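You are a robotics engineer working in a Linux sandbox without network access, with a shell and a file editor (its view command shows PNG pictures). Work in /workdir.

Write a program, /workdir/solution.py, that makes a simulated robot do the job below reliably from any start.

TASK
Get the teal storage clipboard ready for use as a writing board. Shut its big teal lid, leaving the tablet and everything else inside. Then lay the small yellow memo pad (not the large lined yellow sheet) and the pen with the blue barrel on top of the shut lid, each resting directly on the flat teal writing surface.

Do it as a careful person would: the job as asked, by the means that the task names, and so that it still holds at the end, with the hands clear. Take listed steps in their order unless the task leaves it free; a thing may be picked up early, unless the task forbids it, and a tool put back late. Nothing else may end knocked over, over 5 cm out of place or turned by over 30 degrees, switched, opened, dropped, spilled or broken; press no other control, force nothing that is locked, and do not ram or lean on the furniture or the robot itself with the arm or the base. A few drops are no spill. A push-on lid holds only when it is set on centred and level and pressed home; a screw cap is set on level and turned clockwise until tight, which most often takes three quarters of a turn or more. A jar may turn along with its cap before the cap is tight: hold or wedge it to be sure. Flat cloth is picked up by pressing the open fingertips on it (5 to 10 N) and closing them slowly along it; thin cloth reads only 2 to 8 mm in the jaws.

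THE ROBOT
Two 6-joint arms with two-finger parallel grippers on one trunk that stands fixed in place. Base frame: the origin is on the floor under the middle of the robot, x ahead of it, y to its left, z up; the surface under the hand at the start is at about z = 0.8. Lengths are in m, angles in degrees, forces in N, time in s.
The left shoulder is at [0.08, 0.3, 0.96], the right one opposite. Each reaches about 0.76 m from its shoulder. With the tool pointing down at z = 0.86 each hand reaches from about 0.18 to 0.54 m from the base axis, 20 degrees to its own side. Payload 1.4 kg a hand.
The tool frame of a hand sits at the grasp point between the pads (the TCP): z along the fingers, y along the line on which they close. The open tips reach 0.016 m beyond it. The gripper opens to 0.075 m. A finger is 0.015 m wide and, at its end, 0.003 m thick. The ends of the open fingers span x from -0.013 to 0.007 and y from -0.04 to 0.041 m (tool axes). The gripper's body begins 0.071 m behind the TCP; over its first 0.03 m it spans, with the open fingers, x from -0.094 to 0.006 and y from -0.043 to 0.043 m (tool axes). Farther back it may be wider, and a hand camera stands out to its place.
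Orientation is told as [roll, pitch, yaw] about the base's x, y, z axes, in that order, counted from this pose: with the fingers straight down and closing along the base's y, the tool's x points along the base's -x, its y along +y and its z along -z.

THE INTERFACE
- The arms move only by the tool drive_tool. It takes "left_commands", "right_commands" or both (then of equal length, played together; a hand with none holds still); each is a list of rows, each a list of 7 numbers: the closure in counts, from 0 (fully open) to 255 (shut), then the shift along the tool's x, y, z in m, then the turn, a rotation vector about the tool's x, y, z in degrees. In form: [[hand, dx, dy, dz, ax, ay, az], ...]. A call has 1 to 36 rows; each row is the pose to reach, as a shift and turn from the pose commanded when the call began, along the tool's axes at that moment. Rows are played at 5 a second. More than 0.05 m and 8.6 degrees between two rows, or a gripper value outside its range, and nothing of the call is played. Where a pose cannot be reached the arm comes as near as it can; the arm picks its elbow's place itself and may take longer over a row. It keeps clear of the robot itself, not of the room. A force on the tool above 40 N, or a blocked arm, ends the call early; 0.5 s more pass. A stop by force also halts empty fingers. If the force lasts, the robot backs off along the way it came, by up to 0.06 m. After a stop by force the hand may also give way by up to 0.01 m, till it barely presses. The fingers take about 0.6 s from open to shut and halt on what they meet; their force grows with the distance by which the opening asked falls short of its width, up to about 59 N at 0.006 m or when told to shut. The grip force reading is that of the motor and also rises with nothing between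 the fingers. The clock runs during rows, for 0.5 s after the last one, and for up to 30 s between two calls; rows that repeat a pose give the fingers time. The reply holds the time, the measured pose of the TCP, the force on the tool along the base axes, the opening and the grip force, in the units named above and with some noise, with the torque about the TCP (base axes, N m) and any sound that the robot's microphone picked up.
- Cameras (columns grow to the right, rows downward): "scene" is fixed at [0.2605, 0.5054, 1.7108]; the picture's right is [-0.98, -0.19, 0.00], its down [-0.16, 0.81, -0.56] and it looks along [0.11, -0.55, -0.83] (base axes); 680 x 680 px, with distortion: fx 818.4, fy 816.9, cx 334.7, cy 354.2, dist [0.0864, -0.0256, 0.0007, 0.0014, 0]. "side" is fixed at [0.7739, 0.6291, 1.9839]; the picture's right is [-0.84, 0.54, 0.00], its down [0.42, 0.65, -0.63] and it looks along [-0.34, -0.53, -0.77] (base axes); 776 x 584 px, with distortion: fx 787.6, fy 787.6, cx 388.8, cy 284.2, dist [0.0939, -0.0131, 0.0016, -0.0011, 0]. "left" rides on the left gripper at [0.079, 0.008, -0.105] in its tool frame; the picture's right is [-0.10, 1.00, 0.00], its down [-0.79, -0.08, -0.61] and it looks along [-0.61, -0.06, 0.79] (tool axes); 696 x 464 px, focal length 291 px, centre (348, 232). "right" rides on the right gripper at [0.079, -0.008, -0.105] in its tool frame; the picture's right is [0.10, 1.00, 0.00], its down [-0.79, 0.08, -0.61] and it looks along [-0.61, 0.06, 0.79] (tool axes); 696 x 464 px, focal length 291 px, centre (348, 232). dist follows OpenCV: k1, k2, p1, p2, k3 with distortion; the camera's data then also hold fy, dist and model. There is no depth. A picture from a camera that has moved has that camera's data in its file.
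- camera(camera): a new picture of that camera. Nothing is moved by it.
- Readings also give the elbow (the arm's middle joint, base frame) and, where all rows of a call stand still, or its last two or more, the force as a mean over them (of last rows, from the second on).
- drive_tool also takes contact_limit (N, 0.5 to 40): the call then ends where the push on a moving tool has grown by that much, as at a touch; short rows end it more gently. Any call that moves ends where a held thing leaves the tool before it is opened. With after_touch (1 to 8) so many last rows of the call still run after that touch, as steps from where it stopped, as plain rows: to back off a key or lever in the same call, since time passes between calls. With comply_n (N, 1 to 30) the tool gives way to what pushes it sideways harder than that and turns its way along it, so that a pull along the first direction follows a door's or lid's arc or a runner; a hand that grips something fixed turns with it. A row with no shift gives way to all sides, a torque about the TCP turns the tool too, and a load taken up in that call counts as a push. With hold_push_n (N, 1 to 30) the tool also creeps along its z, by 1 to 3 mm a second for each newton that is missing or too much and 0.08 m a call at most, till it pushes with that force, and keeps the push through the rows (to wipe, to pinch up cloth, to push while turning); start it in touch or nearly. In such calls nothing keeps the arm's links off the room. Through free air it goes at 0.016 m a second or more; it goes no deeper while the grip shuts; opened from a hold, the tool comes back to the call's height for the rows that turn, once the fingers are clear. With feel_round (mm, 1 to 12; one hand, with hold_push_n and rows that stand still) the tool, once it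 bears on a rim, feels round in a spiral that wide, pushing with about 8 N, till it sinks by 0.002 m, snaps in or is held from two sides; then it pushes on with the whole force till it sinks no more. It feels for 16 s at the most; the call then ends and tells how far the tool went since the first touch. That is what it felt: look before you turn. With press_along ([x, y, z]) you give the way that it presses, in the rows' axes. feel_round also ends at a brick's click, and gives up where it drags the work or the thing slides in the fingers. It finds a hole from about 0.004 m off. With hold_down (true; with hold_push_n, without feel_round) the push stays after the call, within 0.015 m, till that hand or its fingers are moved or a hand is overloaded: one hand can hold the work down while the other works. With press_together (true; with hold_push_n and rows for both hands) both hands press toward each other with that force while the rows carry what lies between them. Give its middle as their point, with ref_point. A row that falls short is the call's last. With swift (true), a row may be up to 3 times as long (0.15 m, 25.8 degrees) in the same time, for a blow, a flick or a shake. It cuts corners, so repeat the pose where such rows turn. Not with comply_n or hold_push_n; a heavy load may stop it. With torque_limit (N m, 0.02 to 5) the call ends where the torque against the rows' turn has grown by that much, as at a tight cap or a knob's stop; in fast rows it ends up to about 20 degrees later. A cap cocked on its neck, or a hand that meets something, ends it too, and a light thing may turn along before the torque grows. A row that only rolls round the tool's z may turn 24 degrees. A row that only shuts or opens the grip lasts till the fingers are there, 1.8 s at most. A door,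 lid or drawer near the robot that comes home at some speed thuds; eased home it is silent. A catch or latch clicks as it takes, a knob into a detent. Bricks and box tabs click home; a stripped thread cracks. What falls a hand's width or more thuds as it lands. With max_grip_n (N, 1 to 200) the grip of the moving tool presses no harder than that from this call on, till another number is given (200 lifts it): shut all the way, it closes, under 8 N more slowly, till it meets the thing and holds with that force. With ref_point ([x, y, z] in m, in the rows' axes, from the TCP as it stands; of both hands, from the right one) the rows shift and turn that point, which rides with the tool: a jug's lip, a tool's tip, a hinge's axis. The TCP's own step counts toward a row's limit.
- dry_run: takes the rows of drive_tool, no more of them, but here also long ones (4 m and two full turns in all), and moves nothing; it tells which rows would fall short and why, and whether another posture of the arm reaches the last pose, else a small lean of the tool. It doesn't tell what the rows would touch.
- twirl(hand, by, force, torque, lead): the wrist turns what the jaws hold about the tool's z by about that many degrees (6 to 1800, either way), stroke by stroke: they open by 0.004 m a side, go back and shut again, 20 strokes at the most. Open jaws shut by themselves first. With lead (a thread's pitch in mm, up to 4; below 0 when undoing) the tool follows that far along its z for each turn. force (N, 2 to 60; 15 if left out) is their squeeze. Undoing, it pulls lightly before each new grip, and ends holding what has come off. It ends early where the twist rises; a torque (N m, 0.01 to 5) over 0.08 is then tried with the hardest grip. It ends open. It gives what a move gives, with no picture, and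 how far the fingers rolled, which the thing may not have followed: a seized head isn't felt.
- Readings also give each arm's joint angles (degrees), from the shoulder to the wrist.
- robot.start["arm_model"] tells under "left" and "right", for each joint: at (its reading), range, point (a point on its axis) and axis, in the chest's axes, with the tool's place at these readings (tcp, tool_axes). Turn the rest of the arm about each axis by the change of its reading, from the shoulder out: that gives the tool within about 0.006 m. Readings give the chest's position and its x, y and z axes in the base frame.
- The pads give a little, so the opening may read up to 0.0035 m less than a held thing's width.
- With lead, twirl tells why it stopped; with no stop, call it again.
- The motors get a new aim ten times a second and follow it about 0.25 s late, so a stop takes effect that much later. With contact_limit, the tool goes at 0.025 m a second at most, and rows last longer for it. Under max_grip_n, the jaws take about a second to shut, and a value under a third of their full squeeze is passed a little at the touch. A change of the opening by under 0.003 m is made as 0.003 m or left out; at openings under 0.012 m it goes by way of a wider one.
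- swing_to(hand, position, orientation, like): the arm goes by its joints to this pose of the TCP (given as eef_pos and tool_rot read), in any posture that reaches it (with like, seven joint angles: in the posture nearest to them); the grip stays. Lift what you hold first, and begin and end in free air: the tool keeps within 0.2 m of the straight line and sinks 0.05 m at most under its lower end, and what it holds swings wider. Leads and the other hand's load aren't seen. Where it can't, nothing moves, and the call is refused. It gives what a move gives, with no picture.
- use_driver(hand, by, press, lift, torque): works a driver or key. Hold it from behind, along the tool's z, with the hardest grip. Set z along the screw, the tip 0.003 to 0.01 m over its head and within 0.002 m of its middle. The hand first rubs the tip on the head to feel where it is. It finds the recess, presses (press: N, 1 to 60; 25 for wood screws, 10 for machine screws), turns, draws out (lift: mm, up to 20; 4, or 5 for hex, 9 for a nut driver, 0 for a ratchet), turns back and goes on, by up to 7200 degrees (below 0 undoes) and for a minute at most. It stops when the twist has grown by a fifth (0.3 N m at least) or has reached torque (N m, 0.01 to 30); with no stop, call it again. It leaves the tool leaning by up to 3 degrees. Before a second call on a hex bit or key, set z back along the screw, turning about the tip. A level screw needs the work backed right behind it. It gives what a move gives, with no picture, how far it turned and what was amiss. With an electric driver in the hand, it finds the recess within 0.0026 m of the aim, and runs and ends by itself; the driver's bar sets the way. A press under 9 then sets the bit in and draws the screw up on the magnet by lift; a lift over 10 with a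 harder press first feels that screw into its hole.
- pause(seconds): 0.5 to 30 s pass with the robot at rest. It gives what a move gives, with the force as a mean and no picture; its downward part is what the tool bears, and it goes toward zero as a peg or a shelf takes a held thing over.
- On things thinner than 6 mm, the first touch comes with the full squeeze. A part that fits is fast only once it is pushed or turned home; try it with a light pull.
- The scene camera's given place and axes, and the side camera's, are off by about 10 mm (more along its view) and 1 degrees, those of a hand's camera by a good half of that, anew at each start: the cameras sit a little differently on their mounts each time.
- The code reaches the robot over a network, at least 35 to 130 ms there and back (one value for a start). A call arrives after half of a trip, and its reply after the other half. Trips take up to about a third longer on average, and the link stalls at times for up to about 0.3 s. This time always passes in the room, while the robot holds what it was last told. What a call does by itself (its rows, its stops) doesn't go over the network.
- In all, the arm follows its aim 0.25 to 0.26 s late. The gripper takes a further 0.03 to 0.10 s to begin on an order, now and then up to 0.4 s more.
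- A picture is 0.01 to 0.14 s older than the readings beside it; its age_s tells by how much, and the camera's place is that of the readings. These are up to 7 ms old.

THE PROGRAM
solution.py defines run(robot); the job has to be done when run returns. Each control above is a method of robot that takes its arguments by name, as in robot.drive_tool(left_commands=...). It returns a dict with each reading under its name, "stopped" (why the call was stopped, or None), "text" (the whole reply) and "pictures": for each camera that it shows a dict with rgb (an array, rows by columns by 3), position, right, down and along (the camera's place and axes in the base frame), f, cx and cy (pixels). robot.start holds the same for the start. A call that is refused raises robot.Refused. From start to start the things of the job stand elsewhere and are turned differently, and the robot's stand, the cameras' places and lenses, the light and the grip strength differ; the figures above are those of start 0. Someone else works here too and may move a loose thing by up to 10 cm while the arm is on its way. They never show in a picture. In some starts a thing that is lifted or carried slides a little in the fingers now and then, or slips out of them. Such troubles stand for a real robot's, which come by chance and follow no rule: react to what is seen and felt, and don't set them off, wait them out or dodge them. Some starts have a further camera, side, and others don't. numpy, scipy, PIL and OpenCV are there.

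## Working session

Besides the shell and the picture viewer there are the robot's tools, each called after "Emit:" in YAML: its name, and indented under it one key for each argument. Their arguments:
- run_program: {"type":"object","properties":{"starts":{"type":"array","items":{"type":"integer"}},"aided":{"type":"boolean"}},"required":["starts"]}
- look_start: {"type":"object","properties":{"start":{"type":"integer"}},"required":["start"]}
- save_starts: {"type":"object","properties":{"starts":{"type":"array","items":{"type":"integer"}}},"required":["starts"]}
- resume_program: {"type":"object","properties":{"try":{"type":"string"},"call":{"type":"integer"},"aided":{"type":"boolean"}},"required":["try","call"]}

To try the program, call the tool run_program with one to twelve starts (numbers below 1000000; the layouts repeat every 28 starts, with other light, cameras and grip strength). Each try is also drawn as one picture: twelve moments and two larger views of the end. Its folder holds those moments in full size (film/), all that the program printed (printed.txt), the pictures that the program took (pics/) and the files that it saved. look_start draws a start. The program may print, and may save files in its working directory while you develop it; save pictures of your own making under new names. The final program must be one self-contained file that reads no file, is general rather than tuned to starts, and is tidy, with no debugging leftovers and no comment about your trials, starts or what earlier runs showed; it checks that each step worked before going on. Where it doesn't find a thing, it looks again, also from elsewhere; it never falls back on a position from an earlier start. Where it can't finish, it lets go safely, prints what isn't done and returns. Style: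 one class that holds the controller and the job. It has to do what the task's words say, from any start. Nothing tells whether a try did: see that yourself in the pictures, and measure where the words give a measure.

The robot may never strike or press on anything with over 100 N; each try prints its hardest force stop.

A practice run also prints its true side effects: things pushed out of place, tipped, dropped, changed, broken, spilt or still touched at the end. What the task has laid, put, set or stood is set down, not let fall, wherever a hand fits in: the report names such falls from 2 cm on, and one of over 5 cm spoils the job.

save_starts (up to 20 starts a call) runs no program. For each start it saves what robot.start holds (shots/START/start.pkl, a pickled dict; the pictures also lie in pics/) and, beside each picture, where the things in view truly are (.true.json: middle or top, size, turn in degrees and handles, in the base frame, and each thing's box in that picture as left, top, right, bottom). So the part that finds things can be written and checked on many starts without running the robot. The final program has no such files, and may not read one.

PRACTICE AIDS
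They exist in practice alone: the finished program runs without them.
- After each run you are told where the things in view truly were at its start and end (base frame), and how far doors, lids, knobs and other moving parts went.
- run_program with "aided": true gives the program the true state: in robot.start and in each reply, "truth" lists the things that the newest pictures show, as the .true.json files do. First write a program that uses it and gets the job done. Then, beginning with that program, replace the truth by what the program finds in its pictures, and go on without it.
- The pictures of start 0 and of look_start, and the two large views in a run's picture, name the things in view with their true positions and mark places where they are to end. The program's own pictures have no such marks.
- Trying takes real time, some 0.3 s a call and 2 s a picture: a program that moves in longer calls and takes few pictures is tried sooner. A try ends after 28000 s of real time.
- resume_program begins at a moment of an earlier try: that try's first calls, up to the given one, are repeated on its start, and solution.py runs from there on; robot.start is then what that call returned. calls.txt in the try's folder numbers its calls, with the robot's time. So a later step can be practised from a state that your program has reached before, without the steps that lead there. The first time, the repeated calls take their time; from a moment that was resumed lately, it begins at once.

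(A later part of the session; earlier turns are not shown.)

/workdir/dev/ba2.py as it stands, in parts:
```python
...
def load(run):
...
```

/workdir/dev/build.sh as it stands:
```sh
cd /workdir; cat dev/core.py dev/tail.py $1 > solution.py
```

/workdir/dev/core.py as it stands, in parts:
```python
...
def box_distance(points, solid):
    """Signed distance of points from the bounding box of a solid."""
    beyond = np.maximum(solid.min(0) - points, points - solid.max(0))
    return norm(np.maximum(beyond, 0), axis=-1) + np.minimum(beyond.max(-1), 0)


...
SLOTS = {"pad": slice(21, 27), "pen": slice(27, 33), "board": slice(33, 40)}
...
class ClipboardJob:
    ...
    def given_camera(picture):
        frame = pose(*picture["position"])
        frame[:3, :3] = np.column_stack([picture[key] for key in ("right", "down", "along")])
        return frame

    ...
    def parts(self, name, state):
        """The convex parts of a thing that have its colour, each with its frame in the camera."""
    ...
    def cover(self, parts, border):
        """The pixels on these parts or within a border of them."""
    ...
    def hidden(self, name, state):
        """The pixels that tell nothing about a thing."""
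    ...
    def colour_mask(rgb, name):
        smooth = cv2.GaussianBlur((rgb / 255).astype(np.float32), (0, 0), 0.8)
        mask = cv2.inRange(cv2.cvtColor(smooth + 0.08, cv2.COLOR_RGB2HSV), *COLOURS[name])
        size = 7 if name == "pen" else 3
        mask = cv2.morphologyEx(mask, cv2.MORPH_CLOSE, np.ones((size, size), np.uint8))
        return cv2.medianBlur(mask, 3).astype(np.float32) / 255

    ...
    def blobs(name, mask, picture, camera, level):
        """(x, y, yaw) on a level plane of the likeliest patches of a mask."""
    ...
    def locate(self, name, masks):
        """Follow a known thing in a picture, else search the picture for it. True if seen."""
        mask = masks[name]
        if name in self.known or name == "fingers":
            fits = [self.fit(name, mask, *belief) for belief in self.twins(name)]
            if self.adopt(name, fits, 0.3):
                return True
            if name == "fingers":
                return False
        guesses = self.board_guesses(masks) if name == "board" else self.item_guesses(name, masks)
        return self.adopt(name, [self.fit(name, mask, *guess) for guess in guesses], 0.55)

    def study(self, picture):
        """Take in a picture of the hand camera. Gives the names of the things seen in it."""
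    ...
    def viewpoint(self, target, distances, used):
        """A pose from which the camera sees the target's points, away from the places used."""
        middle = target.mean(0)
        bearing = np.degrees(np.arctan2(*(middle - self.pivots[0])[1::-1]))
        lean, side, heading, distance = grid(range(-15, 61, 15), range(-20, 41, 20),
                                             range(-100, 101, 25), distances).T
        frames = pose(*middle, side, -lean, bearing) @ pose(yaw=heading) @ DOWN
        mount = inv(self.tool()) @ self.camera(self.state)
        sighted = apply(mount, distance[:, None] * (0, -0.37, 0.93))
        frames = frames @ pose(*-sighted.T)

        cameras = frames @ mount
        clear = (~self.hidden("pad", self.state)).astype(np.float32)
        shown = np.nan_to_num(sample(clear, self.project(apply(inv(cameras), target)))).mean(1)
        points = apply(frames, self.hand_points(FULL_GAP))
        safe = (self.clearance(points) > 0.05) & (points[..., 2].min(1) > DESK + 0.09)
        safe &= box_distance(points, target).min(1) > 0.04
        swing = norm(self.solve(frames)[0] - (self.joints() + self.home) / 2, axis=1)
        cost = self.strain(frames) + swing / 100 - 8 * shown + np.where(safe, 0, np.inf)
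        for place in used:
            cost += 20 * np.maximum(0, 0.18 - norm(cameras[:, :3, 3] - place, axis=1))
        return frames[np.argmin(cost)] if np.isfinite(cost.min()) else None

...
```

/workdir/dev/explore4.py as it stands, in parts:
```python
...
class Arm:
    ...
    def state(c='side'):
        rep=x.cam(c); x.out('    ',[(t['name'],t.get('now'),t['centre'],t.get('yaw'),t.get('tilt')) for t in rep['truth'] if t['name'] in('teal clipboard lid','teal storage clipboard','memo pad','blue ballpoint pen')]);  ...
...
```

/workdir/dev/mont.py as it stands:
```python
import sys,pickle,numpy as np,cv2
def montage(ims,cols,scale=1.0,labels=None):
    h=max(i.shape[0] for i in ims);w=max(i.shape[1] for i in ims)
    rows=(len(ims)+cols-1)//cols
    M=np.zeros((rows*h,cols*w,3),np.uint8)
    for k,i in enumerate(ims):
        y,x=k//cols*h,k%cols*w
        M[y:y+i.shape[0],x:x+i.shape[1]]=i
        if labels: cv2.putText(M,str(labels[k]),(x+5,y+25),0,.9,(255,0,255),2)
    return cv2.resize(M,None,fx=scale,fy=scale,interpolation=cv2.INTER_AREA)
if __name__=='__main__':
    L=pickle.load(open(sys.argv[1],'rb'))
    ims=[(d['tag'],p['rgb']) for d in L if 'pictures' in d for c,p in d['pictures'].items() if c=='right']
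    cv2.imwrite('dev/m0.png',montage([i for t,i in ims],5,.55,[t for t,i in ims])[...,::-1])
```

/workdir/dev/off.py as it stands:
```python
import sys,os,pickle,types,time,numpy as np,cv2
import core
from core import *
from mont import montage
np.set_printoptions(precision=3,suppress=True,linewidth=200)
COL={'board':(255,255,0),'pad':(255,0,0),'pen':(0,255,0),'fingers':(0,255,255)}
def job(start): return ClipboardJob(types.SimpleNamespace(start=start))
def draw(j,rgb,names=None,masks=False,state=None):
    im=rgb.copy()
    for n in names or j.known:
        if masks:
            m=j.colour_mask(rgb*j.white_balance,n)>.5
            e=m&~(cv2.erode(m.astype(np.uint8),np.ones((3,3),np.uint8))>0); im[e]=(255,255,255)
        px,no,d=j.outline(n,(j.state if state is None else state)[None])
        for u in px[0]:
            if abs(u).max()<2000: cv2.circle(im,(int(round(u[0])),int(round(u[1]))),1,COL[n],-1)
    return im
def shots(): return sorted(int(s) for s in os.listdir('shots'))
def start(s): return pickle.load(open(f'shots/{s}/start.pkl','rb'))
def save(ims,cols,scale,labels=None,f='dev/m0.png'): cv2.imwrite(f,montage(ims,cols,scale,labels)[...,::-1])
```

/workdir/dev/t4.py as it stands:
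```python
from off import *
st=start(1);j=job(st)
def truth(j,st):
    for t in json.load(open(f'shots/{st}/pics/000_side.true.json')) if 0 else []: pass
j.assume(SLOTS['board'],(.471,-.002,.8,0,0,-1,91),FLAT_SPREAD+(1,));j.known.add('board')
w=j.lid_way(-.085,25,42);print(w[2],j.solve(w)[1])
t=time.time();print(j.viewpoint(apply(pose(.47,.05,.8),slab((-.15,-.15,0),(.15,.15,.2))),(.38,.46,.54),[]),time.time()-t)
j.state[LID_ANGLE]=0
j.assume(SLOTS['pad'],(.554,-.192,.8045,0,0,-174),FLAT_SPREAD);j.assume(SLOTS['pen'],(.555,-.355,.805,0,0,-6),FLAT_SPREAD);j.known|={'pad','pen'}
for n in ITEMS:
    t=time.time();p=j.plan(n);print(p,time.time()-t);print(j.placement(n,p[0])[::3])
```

```bash
cd /workdir && python3 - <<'E'
s=open('dev/core.py').read()
s=s.replace('''        safe &= box_distance(points, target).min(1) > 0.04
''','''        safe &= box_distance(points, target).min(1) > 0.04
        safe &= points[..., 0].min(1) > self.pivots[0, 0] + 0.12
''')
s=s.replace("for guess in guesses], 0.55)","for guess in guesses], 0.5)")
open('dev/core.py','w').write(s)
E
python3 dev/t4.py | sed -n 5,8p; sh dev/build.sh
```

```text
[[-0.954 -0.098  0.283  0.331]
 [ 0.132  0.71   0.692 -0.18 ]
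 [-0.269  0.697 -0.664  1.11 ]
 [ 0.     0.     0.     1.   ]] 0.14290904998779297
```

Emit:
run_program:
  starts: [0]

```text
start 0: the program ran to its end; ended at 124 s after 79 calls; force stops 0; side effects: none; picture: runs/007_start0/film.png
truly, at the start (base frame, m): teal clipboard lid middle [0.399, 0.132, 0.941], turned to 91.0 degrees (shut 0.0, open 110.0); memo pad middle [0.422, -0.275, 0.804], turned 168.0 degrees; teal clipboard writing board top [0.385, 0.134, 0.941], turned 89.0 degrees; blue ballpoint pen middle [0.531, -0.188, 0.805], turned -12.0 degrees; blue pen button middle [0.463, -0.174, 0.805], slid to -0.0 (shut 0.0, open 0.005); visit form middle [0.395, -0.492, 0.8], its own corners [[0.259, -0.379, 0.8], [0.252, -0.595, 0.801], [0.531, -0.605, 0.8], [0.538, -0.389, 0.8]], 100% lying open; teal clipboard clip middle [0.521, 0.135, 0.941], turned to -0.0 degrees (shut 0.0, open 50.0); tablet volume-down key middle [0.457, -0.094, 0.812], slid to -0.0 (shut 0.0, open 0.001); tablet volume-up key middle [0.479, -0.094, 0.812], slid to -0.0 (shut 0.0, open 0.001); teal clipboard latch middle [0.375, 0.121, 1.063], turned to -0.0 degrees (shut 0.0, open 30.0); tablet power key middle [0.517, -0.094, 0.812], slid to -0.0 (shut 0.0, open 0.001); lab request pad middle [0.375, 0.565, 0.805], turned -84.0 degrees; memo pad middle [0.263, -0.059, 0.807], turned -91.0 degrees; tablet middle [0.42, -0.002, 0.81], turned -90.0 degrees; teal storage clipboard middle [0.371, -0.002, 0.814], turned -91.0 degrees; pen pot middle [0.665, 0.47, 0.849], turned -90.0 degrees
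truly, at the end (base frame, m): teal clipboard lid middle [0.396, -0.003, 0.826], turned to -0.0 degrees (shut 0.0, open 110.0); memo pad middle [0.343, -0.002, 0.832], turned 169.0 degrees; teal clipboard writing board top [0.383, -0.003, 0.828], turned -91.0 degrees; blue ballpoint pen middle [0.397, -0.086, 0.833], turned 3.0 degrees; blue pen button middle [0.327, -0.09, 0.833], slid to -0.0 (shut 0.0, open 0.005); teal clipboard latch middle [0.371, -0.124, 0.812], turned to -0.0 degrees (shut 0.0, open 30.0); lab request pad middle [0.375, 0.565, 0.805], turned -84.0 degrees; memo pad middle [0.263, -0.059, 0.807], turned -91.0 degrees; teal storage clipboard middle [0.371, -0.002, 0.814], turned -91.0 degrees; tablet middle [0.42, -0.002, 0.81], turned -90.0 degrees; teal clipboard pen flap middle [0.208, 0.001, 0.825], turned to -0.0 degrees (shut 0.0, open 91.0); black ballpoint pen middle [0.22, -0.01, 0.808], turned -90.0 degrees; touch stylus middle [0.201, -0.021, 0.807], turned 88.0 degrees; teal clipboard clip middle [0.518, -0.005, 0.831], turned to -0.0 degrees (shut 0.0, open 50.0); black pen button middle [0.219, 0.059, 0.808], slid to -0.0 (shut 0.0, open 0.005); pen pot middle [0.665, 0.47, 0.849], turned -90.0 degrees
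truly, parts that move: teal clipboard lid turns from 0 (shut) to 110 (open) degrees: 91 at the start, -0 to 91 on the way, -0 at the end; blue pen button slides from 0 (shut) to 5 (open) mm: -0 at the start, -0 to -0 on the way, -0 at the end; teal clipboard clip turns from 0 (shut) to 50 (open) degrees: -0 at the start, -0 to -0 on the way, -0 at the end; tablet volume-down key slides from 0 (shut) to 1 (open) mm: -0 at the start, -0 to -0 on the way, -0 at the end; tablet volume-up key slides from 0 (shut) to 1 (open) mm: -0 at the start, -0 to -0 on the way, -0 at the end; teal clipboard latch turns from 0 (shut) to 30 (open) degrees: -0 at the start, -0 to 6.5 on the way, -0 at the end; tablet power key slides from 0 (shut) to 1 (open) mm: -0 at the start, -0 to -0 on the way, -0 at the end; teal clipboard pen flap turns from 0 (shut) to 91 (open) degrees: -0 at the start, -0 to -0 on the way, -0 at the end
{'pad': True, 'pen': True} True
```

```bash
cd /workdir && cut -c1-260 runs/007_start0/out.txt | sed -E 's/ rot \[[^]]*\]//; s/drive t [0-9.]+ //'
cat > dev/show.py <<'E'
from off import *
L=pickle.load(open(f'runs/{sys.argv[1]}/log.pkl','rb'));j=job(L[0][2]);ims=[];lab=[]
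want=eval(sys.argv[2]) if len(sys.argv)>2 else None
for i,(n,kw,rep,x) in enumerate(L):
    if x and (want is None or i in want):
        j.state,j.known,j.reading,seen=x;ims.append(draw(j,rep['pictures']['right']['rgb'],masks=want is not None));lab.append('%d %s'%(i,' '.join(sorted(seen))))
save(ims,*((5,.5) if want is None else (min(len(ims),3) if len(ims)!=4 else 2,.9 if len(ims)>4 else 1)),lab)
E
python3 dev/show.py 007_start0
```

```text
#0 look pad [0.422, -0.273, 0.804, -0.0, 0.0, 171.5] | fi 0.45/0.81 bo 0.24/0.91 bo 0.24/0.89 bo 0.24/0.92 pa 1.00/0.98 pa 1.00/0.98 pe 0.26/0.95
#1 n 0 tcp [ 0.3976 -0.3006  0.8861] low 0.8696 F [-0.1, -0.3, 0.4] gap 0.075  ["left joints allow a turn about the tool's z of: [120.0, -120.0]"]
find (board)
  #3 n 10 tcp [ 0.3276 -0.1497  1.064 ] low 1.0250 F [2.8, -0.3, 1.3] gap 0.075  ["right joints allow a turn about the tool's z of: [100.0, -140.0]"]
  #4 look pad [0.423, -0.276, 0.804, 0.0, 0.0, 168.0] pen [0.528, -0.19, 0.805, -0.0, 0.0, 347.7] | bo 0.49/0.98 bo 0.49/0.98 bo 0.58/0.57 bo 0.49/0.55 pa 0.40/0.96 pa 0.62/0.95 pe 1.00/0.91
  #6 n 17 tcp [ 0.3221 -0.155   1.0601] low 1.0310 F [1.8, -1.5, 1.5] gap 0.075  ["right joints allow a turn about the tool's z of: [220.0, -20.0]"]
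  #7 look | bo 0.43/0.89 bo 0.43/0.88 bo 0.42/0.97 bo 0.42/0.96
  #8 n 11 tcp [ 0.3658 -0.3228  1.1228] low 1.0926 F [-3.1, -0.1, -4.0] gap 0.075  ["right joints allow a turn about the tool's z of: [180.0, -60.0]"]
  #9 look pad [0.423, -0.274, 0.805, -0.0, 0.1, 168.1] pen [0.529, -0.187, 0.805, -0.0, 0.0, 348.0] | bo 0.28/0.39 bo 0.28/0.44 bo 0.25/0.64 bo 0.39/0.90 pa 1.00/0.96 pa 1.00/0.83 pe 1.00/0.91 pe 1.00/0.83
  #10 n 7 tcp [ 0.4718 -0.4057  1.0585] low 1.0347 F [1.1, -0.2, 1.6] gap 0.075  ["right joints allow a turn about the tool's z of: [170.0, -70.0]"]
  #11 look pen [0.53, -0.187, 0.805, 180.0, 0.1, 347.8] | bo 0.46/0.96 bo 0.21/0.90 bo 0.46/0.97 bo 0.46/0.97 pe 1.00/0.93 pe 1.00/0.93
  #12 n 11 tcp [ 0.358  -0.3082  0.9898] low 0.9480 F [0.4, 0.8, 1.4] gap 0.075  ["right joints allow a turn about the tool's z of: [180.0, -60.0]"]
  #13 look board [0.368, -0.006, 0.8, 0.0, 0.0, -1.1, 89.6] pad [0.423, -0.274, 0.805, -0.0, 0.1, 168.3] pen [0.529, -0.187, 0.805, 360.0, 0.1, 348.1] | bo 0.56/0.93 bo 0.55/0.91 bo 0.56/0.93 bo 0.56/0.93 pa 1.00/0.97 pa 1.00/0.77 pe 1.00/0.96 pe 1.00/0.97
-> find {'board', 'pad', 'pen'} 2.1s
find (board)
  #14 n 13 tcp [ 0.3059 -0.2315  0.9698] low 0.9141 F [3.1, -3.0, 1.3] gap 0.075  ["right joints allow a turn about the tool's z of: [230.0, -20.0]"]
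  #15 look board [0.368, -0.005, 0.8, 0.0, 0.1, -1.3, 90.7] | bo 0.53/0.93
-> find {'board'} 0.2s
ease_lid_down ()
  #16 n 15 tcp [0.2823 0.0099 1.1281] low 1.0888 F [-1.4, -2.3, -0.5] gap 0.075  ["right joints allow a turn about the tool's z of: [60.0, -180.0]"]
  #17 look board [0.368, -0.004, 0.8, 0.2, 0.2, -1.5, 92.3] pen [0.528, -0.187, 0.804, 360.0, 0.1, 348.1] | bo 0.58/0.84 pe 1.00/0.88 pe 1.00/0.82
  #18 n 26 tcp [0.2848 0.0449 1.0167] low 0.9774 F [2.6, 2.9, 1.2] gap 0.075  ["right joints allow a turn about the tool's z of: [50.0, -180.0]"]
  #19 n 25 tcp [ 0.2767 -0.1608  0.8735] low 0.8317 F [-0.2, 1.6, -2.2] gap 0.075  ["right joints allow a turn about the tool's z of: [100.0, -150.0]"]
  #20 n 6 tcp [ 0.2734 -0.1608  0.9311] low 0.8893 F [0.7, 0.5, -1.9] gap 0.075  ["right joints allow a turn about the tool's z of: [100.0, -150.0]"]
-> ease_lid_down None 0.2s
find (board)
  #21 n 15 tcp [ 0.306  -0.2269  0.9668] low 0.9126 F [1.8, -1.8, -0.3] gap 0.075  ["right joints allow a turn about the tool's z of: [230.0, -20.0]"]
  #22 look | bo 0.53/0.21 bo 0.44/0.89 bo 0.46/0.90 bo 0.44/0.93 bo 0.44/0.91
  #23 n 2 tcp [ 0.306  -0.2267  0.9671] low 0.9126 F [0.4, -0.4, -1.4] gap 0.075  ["right joints allow a turn about the tool's z of: [230.0, -20.0]"]
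  #24 look | bo 0.53/0.21 bo 0.47/0.91 bo 0.45/0.92 bo 0.44/0.90 bo 0.45/0.93
  #26 n 8 tcp [ 0.3361 -0.1375  1.0997] low 1.0732 F [-3.6, -1.3, -3.0] gap 0.075  ["right joints allow a turn about the tool's z of: [160.0, -90.0]"]
  #27 look board [0.367, 0.0, 0.8, 0.1, -0.0, -2.2, 1.9] | bo 0.61/0.12 bo 0.61/0.85 bo 0.61/0.85 bo 0.51/0.69 bo 0.61/0.86
-> find {'board'} 1.1s
press_latch ()
  #28 n 8 tcp [ 0.3638 -0.1009  0.9095] low 0.8936 F [-2.6, -2.7, 0.1] gap 0.0  ["right joints allow a turn about the tool's z of: [120.0, -120.0]"]
  #29 n 4 tcp [ 0.3662 -0.0984  0.8797] low 0.8638 F [0.9, -0.5, 2.0] gap 0.0  ["right joints allow a turn about the tool's z of: [120.0, -120.0]"]
  #30 n 7 tcp [ 0.3657 -0.098   0.8517] low 0.8358 F [0.0, 0.9, 3.5] gap 0.0  ["right joints allow a turn about the tool's z of: [120.0, -120.0]"]
  #31 n 3 tcp [ 0.3655 -0.0981  0.8498] low 0.8339 F [1.2, 0.8, 5.7] gap 0.0  ["right joints allow a turn about the tool's z of: [120.0, -120.0]"]
  #32 n 3 tcp [ 0.3658 -0.0983  0.8465] low 0.8306 F [1.3, 1.2, 9.7] gap 0.0  ["right joints allow a turn about the tool's z of: [120.0, -120.0]", 'heard: click']
  #33 n 8 tcp [ 0.3625 -0.1021  0.8956] low 0.8798 F [-1.0, -0.1, -2.5] gap 0.0  ["right joints allow a turn about the tool's z of: [120.0, -120.0]"]
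-> press_latch None 0.1s
lay_on_lid (pad)
  find (pad)
    #34 n 9 tcp [ 0.368  -0.2917  0.9878] low 0.9713 F [3.4, -0.5, 2.0] gap 0.0748  ["right joints allow a turn about the tool's z of: [120.0, -120.0]"]
    #35 look board [0.368, -0.003, 0.8, 0.1, -0.0, -1.7, 0.0] pad [0.423, -0.274, 0.805, 0.0, -0.0, 168.4] pen [0.528, -0.188, 0.804, 360.0, 0.1, 348.2] | bo 0.48/0.78 pa 1.00/0.99 pa 1.00/0.98 pe 0.92/0.91 pe 0.92/0.80
  -> find {'board', 'pad', 'pen'} 0.3s
  is_laid (pad)
  -> is_laid False 0.0s
  plan (pad)
  -> plan (<[ 0.423 -0.274  0.816] [ -0.   0. -12.]>, 0.0750) 0.3s
  pick (pad, <[ 0.423 -0.274  0.816] [ -0.   0. -12.]>, 0.0750)
    #36 n 6 tcp [ 0.4198 -0.2762  0.878 ] low 0.8621 F [-4.0, 0.0, 0.1] gap 0.0748  ["right joints allow a turn about the tool's z of: [110.0, -130.0]"]
    #37 look pad [0.423, -0.274, 0.805, 0.0, -0.0, 168.4] pen [0.528, -0.187, 0.804, 360.0, 0.1, 348.1] | bo 0.27/0.87 bo 0.28/0.85 bo 0.21/0.87 bo 0.28/0.86 bo 0.21/0.88 pa 1.00/0.99 pa 1.00/0.99 pe 0.53/0.96 pe 0.51/0.79
    #38 n 4 tcp [ 0.4253 -0.2752  0.851 ] low 0.8350 F [0.3, -0.4, 1.1] gap 0.0748  ["right joints allow a turn about the tool's z of: [110.0, -130.0]"]
    #39 look pad [0.423, -0.274, 0.805, -0.0, -0.0, 168.5] pen [0.529, -0.187, 0.804, 360.0, 0.1, 348.1] | bo 0.25/0.94 pa 1.00/0.99 pa 1.00/0.99 pe 0.47/0.96 pe 0.46/0.79
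    lower (<[ 0.423 -0.274  0.816] [ -0.   0. -12.]>)
      #40 n 6 tcp [ 0.4228 -0.2736  0.8285] low 0.8126 F [-0.3, -1.3, 1.5] gap 0.0748  ["right joints allow a turn about the tool's z of: [110.0, -130.0]"]
      #41 n 4 tcp [ 0.4221 -0.2735  0.8173] low 0.8014 F [-0.1, -2.0, 3.2] gap 0.0748  ["right joints allow a turn about the tool's z of: [110.0, -130.0]"]
      #42 n 2 tcp [ 0.4218 -0.2735  0.8167] low 0.8008 F [-0.1, -1.1, 5.9] gap 0.0748  ["right joints allow a turn about the tool's z of: [110.0, -130.0]"]
      #43 n 2 tcp [ 0.4221 -0.2735  0.8173] low 0.8014 F [1.0, -1.3, 3.9] gap 0.0748  ["right joints allow a turn about the tool's z of: [110.0, -130.0]"]
    -> lower 0.0012 0.0s
    #44 n 3 tcp [ 0.4225 -0.2732  0.8172] low 0.8014 F [2.4, -0.3, 4.6] gap 0.055  ["right joints allow a turn about the tool's z of: [110.0, -130.0]"]
  -> pick True 0.5s
  lay_down (pad)
    #45 n 6 tcp [ 0.4191 -0.2737  0.8522] low 0.8364 F [0.2, -0.1, -2.1] gap 0.055  ["right joints allow a turn about the tool's z of: [110.0, -130.0]"]
    #46 n 2 tcp [ 0.4221 -0.2735  0.8601] low 0.8442 F [-1.1, -0.3, -2.1] gap 0.055  ["right joints allow a turn about the tool's z of: [110.0, -130.0]"]
    #47 n 26 tcp [ 0.3363 -0.0016  0.8615] low 0.8453 F [-3.9, -4.0, 0.1] gap 0.055  ["right joints allow a turn about the tool's z of: [60.0, -180.0]"]
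    lower (<[ 0.337 -0.001  0.845] [  0.   0. -12.]>)
      #48 n 2 tcp [ 0.3365 -0.0013  0.8571] low 0.8411 F [-2.8, -2.2, 0.1] gap 0.055  ["right joints allow a turn about the tool's z of: [60.0, -180.0]"]
      #49 n 4 tcp [0.3401 0.0011 0.8505] low 0.8343 F [0.1, 0.5, 2.2] gap 0.055  ["right joints allow a turn about the tool's z of: [60.0, -180.0]"]
      #50 n 2 tcp [0.3397 0.0017 0.8493] low 0.8332 F [1.8, 0.5, 3.5] gap 0.055  ["right joints allow a turn about the tool's z of: [60.0, -180.0]"]
      #51 n 3 tcp [0.3412 0.0021 0.8507] low 0.8347 F [-0.1, -0.2, -0.5] gap 0.055  ["right joints allow a turn about the tool's z of: [60.0, -180.0]"]
    -> lower 0.0055 0.0s
    #52 n 3 tcp [0.3421 0.0029 0.8506] low 0.8344 F [0.6, -0.1, 0.2] gap 0.075  ["right joints allow a turn about the tool's z of: [60.0, -180.0]"]
  -> lay_down None 0.3s
  #53 n 7 tcp [0.342  0.0008 0.9033] low 0.8874 F [0.0, 0.5, -3.8] gap 0.075  ["right joints allow a turn about the tool's z of: [60.0, -180.0]"]
  find (pad)
    #54 n 6 tcp [ 0.3454 -0.0935  1.0038] low 0.9735 F [3.6, 1.8, 1.2] gap 0.075  ["right joints allow a turn about the tool's z of: [90.0, -150.0]"]
    #55 look board [0.368, -0.003, 0.8, 0.2, 0.0, -1.7, 0.0] pad [0.342, 0.002, 0.833, 0.0, 0.0, 168.2] | bo 0.50/0.76 pa 1.00/0.99 pa 1.00/0.84
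  -> find {'board', 'pad'} 0.2s
  is_laid (pad)
  -> is_laid True 0.0s
-> lay_on_lid True 1.6s
lay_on_lid (pen)
  find (pen)
    #56 n 7 tcp [ 0.4458 -0.1918  0.9837] low 0.9630 F [-4.0, 0.3, -1.3] gap 0.075  ["right joints allow a turn about the tool's z of: [100.0, -140.0]"]
    #57 look board [0.368, -0.003, 0.8, 0.2, -0.0, -1.6, 0.1] pen [0.529, -0.188, 0.804, 360.0, 0.1, 348.1] | bo 0.38/0.79 pe 1.00/0.91 pe 1.00/0.84
  -> find {'board', 'pen'} 0.2s
  is_laid (pen)
  -> is_laid False 0.0s
  plan (pen)
  -> plan (<[ 0.527 -0.187  0.815] [  0. -10. -12.]>, 0.0340) 0.9s
  pick (pen, <[ 0.527 -0.187  0.815] [  0. -10. -12.]>, 0.0340)
    #58 n 6 tcp [ 0.5264 -0.1879  0.879 ] low 0.8627 F [-2.9, 0.5, 0.0] gap 0.0361  ["right joints allow a turn about the tool's z of: [90.0, -140.0]"]
    #59 look pen [0.529, -0.188, 0.804, 360.0, 0.1, 348.0] | bo 0.25/0.74 pe 1.00/0.99 pe 1.00/0.94
    #60 n 4 tcp [ 0.5282 -0.1866  0.8537] low 0.8372 F [-0.5, -0.9, 0.4] gap 0.033  ["right joints allow a turn about the tool's z of: [90.0, -140.0]"]
    #61 look pen [0.529, -0.188, 0.804, 360.0, 0.1, 348.0] | bo 0.25/0.81 pe 1.00/0.99 pe 1.00/0.91
    lower (<[ 0.527 -0.188  0.815] [  0. -10. -12.]>)
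      #62 n 7 tcp [ 0.5263 -0.1874  0.8263] low 0.8099 F [-0.3, -0.4, 0.2] gap 0.033  ["right joints allow a turn about the tool's z of: [90.0, -140.0]"]
      #63 n 4 tcp [ 0.5281 -0.1875  0.8186] low 0.8022 F [0.7, 1.2, 4.0] gap 0.033  ["right joints allow a turn about the tool's z of: [90.0, -140.0]"]
      #64 n 2 tcp [ 0.5281 -0.1875  0.8186] low 0.8022 F [2.2, 0.7, 4.8] gap 0.033  ["right joints allow a turn about the tool's z of: [90.0, -140.0]"]
      #65 n 3 tcp [ 0.5279 -0.1876  0.8193] low 0.8030 F [-5.3, -1.2, 1.2] gap 0.033  ["right joints allow a turn about the tool's z of: [90.0, -140.0]"]
    -> lower 0.0039 0.0s
    #66 n 3 tcp [ 0.5285 -0.1869  0.8195] low 0.8032 F [3.0, 0.6, 4.0] gap 0.0095  ["right joints allow a turn about the tool's z of: [90.0, -140.0]"]
  -> pick True 0.2s
  lay_down (pen)
    #67 n 6 tcp [ 0.5251 -0.1872  0.8524] low 0.8361 F [0.7, -0.8, -2.7] gap 0.0095  ["right joints allow a turn about the tool's z of: [90.0, -140.0]"]
    #68 n 2 tcp [ 0.5274 -0.1866  0.8655] low 0.8491 F [-2.0, -0.4, -1.8] gap 0.0095  ["right joints allow a turn about the tool's z of: [90.0, -140.0]"]
    #69 n 16 tcp [ 0.3969 -0.0839  0.8589] low 0.8425 F [3.6, 2.2, -0.5] gap 0.0095  ["right joints allow a turn about the tool's z of: [90.0, -150.0]"]
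    lower (<[ 0.396 -0.083  0.848] [  1. -10.   3.]>)
      #70 n 2 tcp [ 0.3957 -0.0828  0.8609] low 0.8445 F [4.2, 2.3, -0.5] gap 0.0095  ["right joints allow a turn about the tool's z of: [90.0, -150.0]"]
      #71 n 4 tcp [ 0.3934 -0.084   0.8499] low 0.8336 F [3.3, 2.0, 0.1] gap 0.0095  ["right joints allow a turn about the tool's z of: [90.0, -150.0]"]
      #72 n 2 tcp [ 0.3935 -0.0839  0.8491] low 0.8327 F [2.2, 1.7, 1.9] gap 0.0095  ["right joints allow a turn about the tool's z of: [90.0, -150.0]"]
      #73 n 2 tcp [ 0.3935 -0.0839  0.8491] low 0.8327 F [1.8, 0.0, -0.3] gap 0.0095  ["right joints allow a turn about the tool's z of: [90.0, -150.0]"]
    -> lower 0.0007 0.0s
    #74 n 3 tcp [ 0.3936 -0.0839  0.8491] low 0.8326 F [4.0, 1.6, -1.0] gap 0.0343  ["right joints allow a turn about the tool's z of: [90.0, -150.0]"]
  -> lay_down None 0.2s
  #75 n 6 tcp [ 0.3909 -0.0863  0.9016] low 0.8852 F [0.5, -0.4, -2.3] gap 0.0343  ["right joints allow a turn about the tool's z of: [90.0, -150.0]"]
  find (pen)
    #76 n 5 tcp [ 0.3851 -0.1396  0.9475] low 0.9171 F [3.1, 1.7, 0.2] gap 0.0744  ["right joints allow a turn about the tool's z of: [120.0, -120.0]"]
    #77 look board [0.369, -0.003, 0.801, 0.3, 0.0, -1.6, 0.1] pad [0.344, 0.002, 0.833, 0.1, 0.0, 168.3] pen [0.395, -0.085, 0.833, -0.0, 0.0, 2.7] | bo 0.58/0.74 pa 1.00/0.99 pa 1.00/0.79 pe 1.00/0.89 pe 1.00/0.84
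  -> find {'board', 'pad', 'pen'} 0.3s
  is_laid (pen)
  -> is_laid True 0.0s
-> lay_on_lid True 1.8s
lay_on_lid (pad)
  find (pad)
    #78 n 4 tcp [ 0.3493 -0.0912  1.0028] low 0.9726 F [0.6, -0.4, -1.7] gap 0.0744  ["right joints allow a turn about the tool's z of: [90.0, -150.0]"]
    #79 look board [0.369, -0.003, 0.801, 0.3, 0.1, -1.7, 0.1] pad [0.343, 0.002, 0.833, 0.2, 0.1, 168.3] pen [0.395, -0.085, 0.833, -0.0, 0.0, 2.7] | bo 0.50/0.77 pa 1.00/0.99 pa 1.00/0.83 pe 1.00/0.82 pe 1.00/0.78
  -> find {'board', 'pad', 'pen'} 0.3s
  is_laid (pad)
  -> is_laid True 0.0s
-> lay_on_lid True 0.3s
state [-0.0234 -0.4133 -0.0117  2.4779 -0.795   2.62    0.      0.      0.      0.      0.      0.      0.     -0.      0.002   0.0049 -0.0018  0.0039 -0.5638 -0.3304 -0.1599]
```

View /workdir/dev/m0.png

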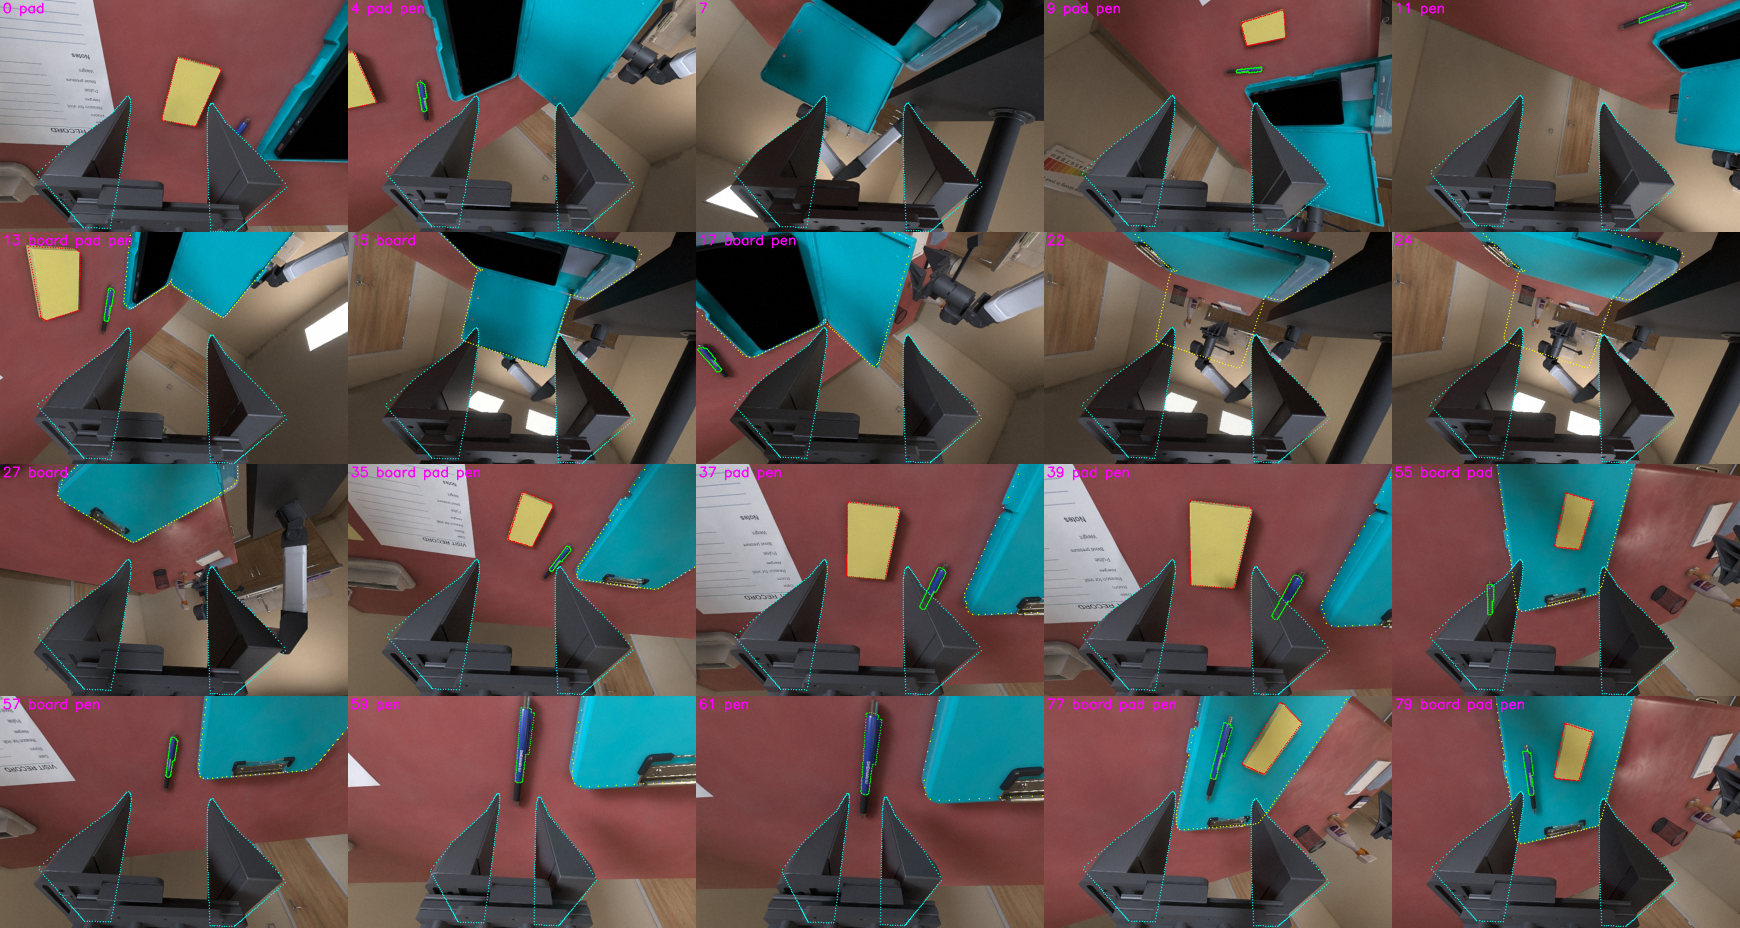

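```bash
cd /workdir && cat > dev/t5.py <<'E'
from off import *
import json
R={'pen':[],'pad':[]};bad=[]
def hsv(rgb): return cv2.cvtColor(cv2.GaussianBlur((rgb/255).astype(np.float32),(0,0),.8)+.08,cv2.COLOR_RGB2HSV)
hit={}
for s in shots():
    st=start(s);j=job(st);p=st['pictures']['right'];seen=j.study(p);H=hsv(p['rgb']*j.white_balance)
    tr={}
    for c in st['pictures']:
        d=json.load(open(f'shots/{s}/pics/000_{c}.true.json'))
        for t in (d if isinstance(d,list) else d['things']):
            n={'memo pad':'pad','blue ballpoint pen':'pen','teal storage clipboard':'board'}.get(t['name'])
            if n and not(n=='pad' and t['centre'][2]>.806): tr[n]=t
    for n in seen:
        x=j.state[SLOTS[n]];e=norm(x[:2]-tr[n]['centre'][:2])
        if e>.025: bad.append((s,n,round(e,3),round(x[5]-tr[n]['yaw'])))
        if n!='board':
            m=j.cover(j.parts(n,j.state)[:1],0)&~j.hidden(n,j.state);R[n].append(np.percentile(H[m],[25,50,75],axis=0).T.ravel())
    for c in('scene','side'):
        if c in st['pictures']:
            q=st['pictures'][c]
            for n in tr:
                B=j.blobs(n,j.colour_mask(q['rgb'],n),q,j.given_camera(q),.9 if n=='board' else .81)
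                e=[norm(np.array(b[:2])-tr[n]['centre'][:2]) for b in B]
                k=[i for i,v in enumerate(e) if v<(.2 if n=='board' else .07)]
                hit.setdefault((c,n),[]).append(str(k[0]) if k else ('x' if B else '-'))
for n in R: print(n,len(R[n]),'\n',np.min(R[n],0),'\n',np.median(R[n],0),'\n',np.max(R[n],0))
print(bad)
for k,v in hit.items(): print(k,''.join(v))
# flap colours
L=pickle.load(open('runs/004_start11/log.pkl','rb'));ims=[]
for run in['004_start0','004_start2','004_start11','003_start9','003_start8','003_start6']:
    L=pickle.load(open(f'runs/{run}/log.pkl','rb'));j=job(L[0])
    for d in [d for d in L if d['tag'] in('cam P1','cam P5','cam p')][:2]:
        rgb=d['pictures']['right']['rgb'];im=rgb.copy();im[j.colour_mask(rgb*j.white_balance,'pen')>.5]=(0,255,0);im[j.colour_mask(rgb*j.white_balance,'pad')>.5]=(255,0,255);ims.append(im)
save(ims,4,.5)
E
python3 dev/t5.py
```

```text
pen 22 
 [225.709 227.176 236.415   0.269   0.382   0.476   0.335   0.445   0.514] 
 [226.96  229.257 242.5     0.32    0.467   0.553   0.461   0.545   0.623] 
 [228.667 234.63  258.482   0.402   0.567   0.604   0.567   0.677   0.79 ]
pad 48 
 [43.12  43.57  44.051  0.394  0.401  0.407  0.531  0.625  0.651] 
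 [51.61  51.936 52.265  0.459  0.465  0.469  0.857  0.873  0.9  ] 
 [73.388 73.847 74.273  0.519  0.526  0.534  1.101  1.121  1.136]
[(6, 'pen', np.float64(0.027), 359), (34, 'pen', np.float64(0.027), 359), (37, 'pen', np.float64(0.042), 361), (90, 'pen', np.float64(0.025), 359)]
('scene', 'pad') 0000000000x00-000000000-x00-0010001-0-0-0--00000-00000
('scene', 'pen') 0000000000000000000000000000000000000x-0000000000-0001
('scene', 'board') 000000000000000000000000000000000000000000000000000000
('side', 'pad') 000000000000000000-0000-000000010000000-0000000000000-
('side', 'pen') 001010100001000000-x0010000000000100000x00101000100000
('side', 'board') 000000000000000000000000000000000000000000000000000000
```

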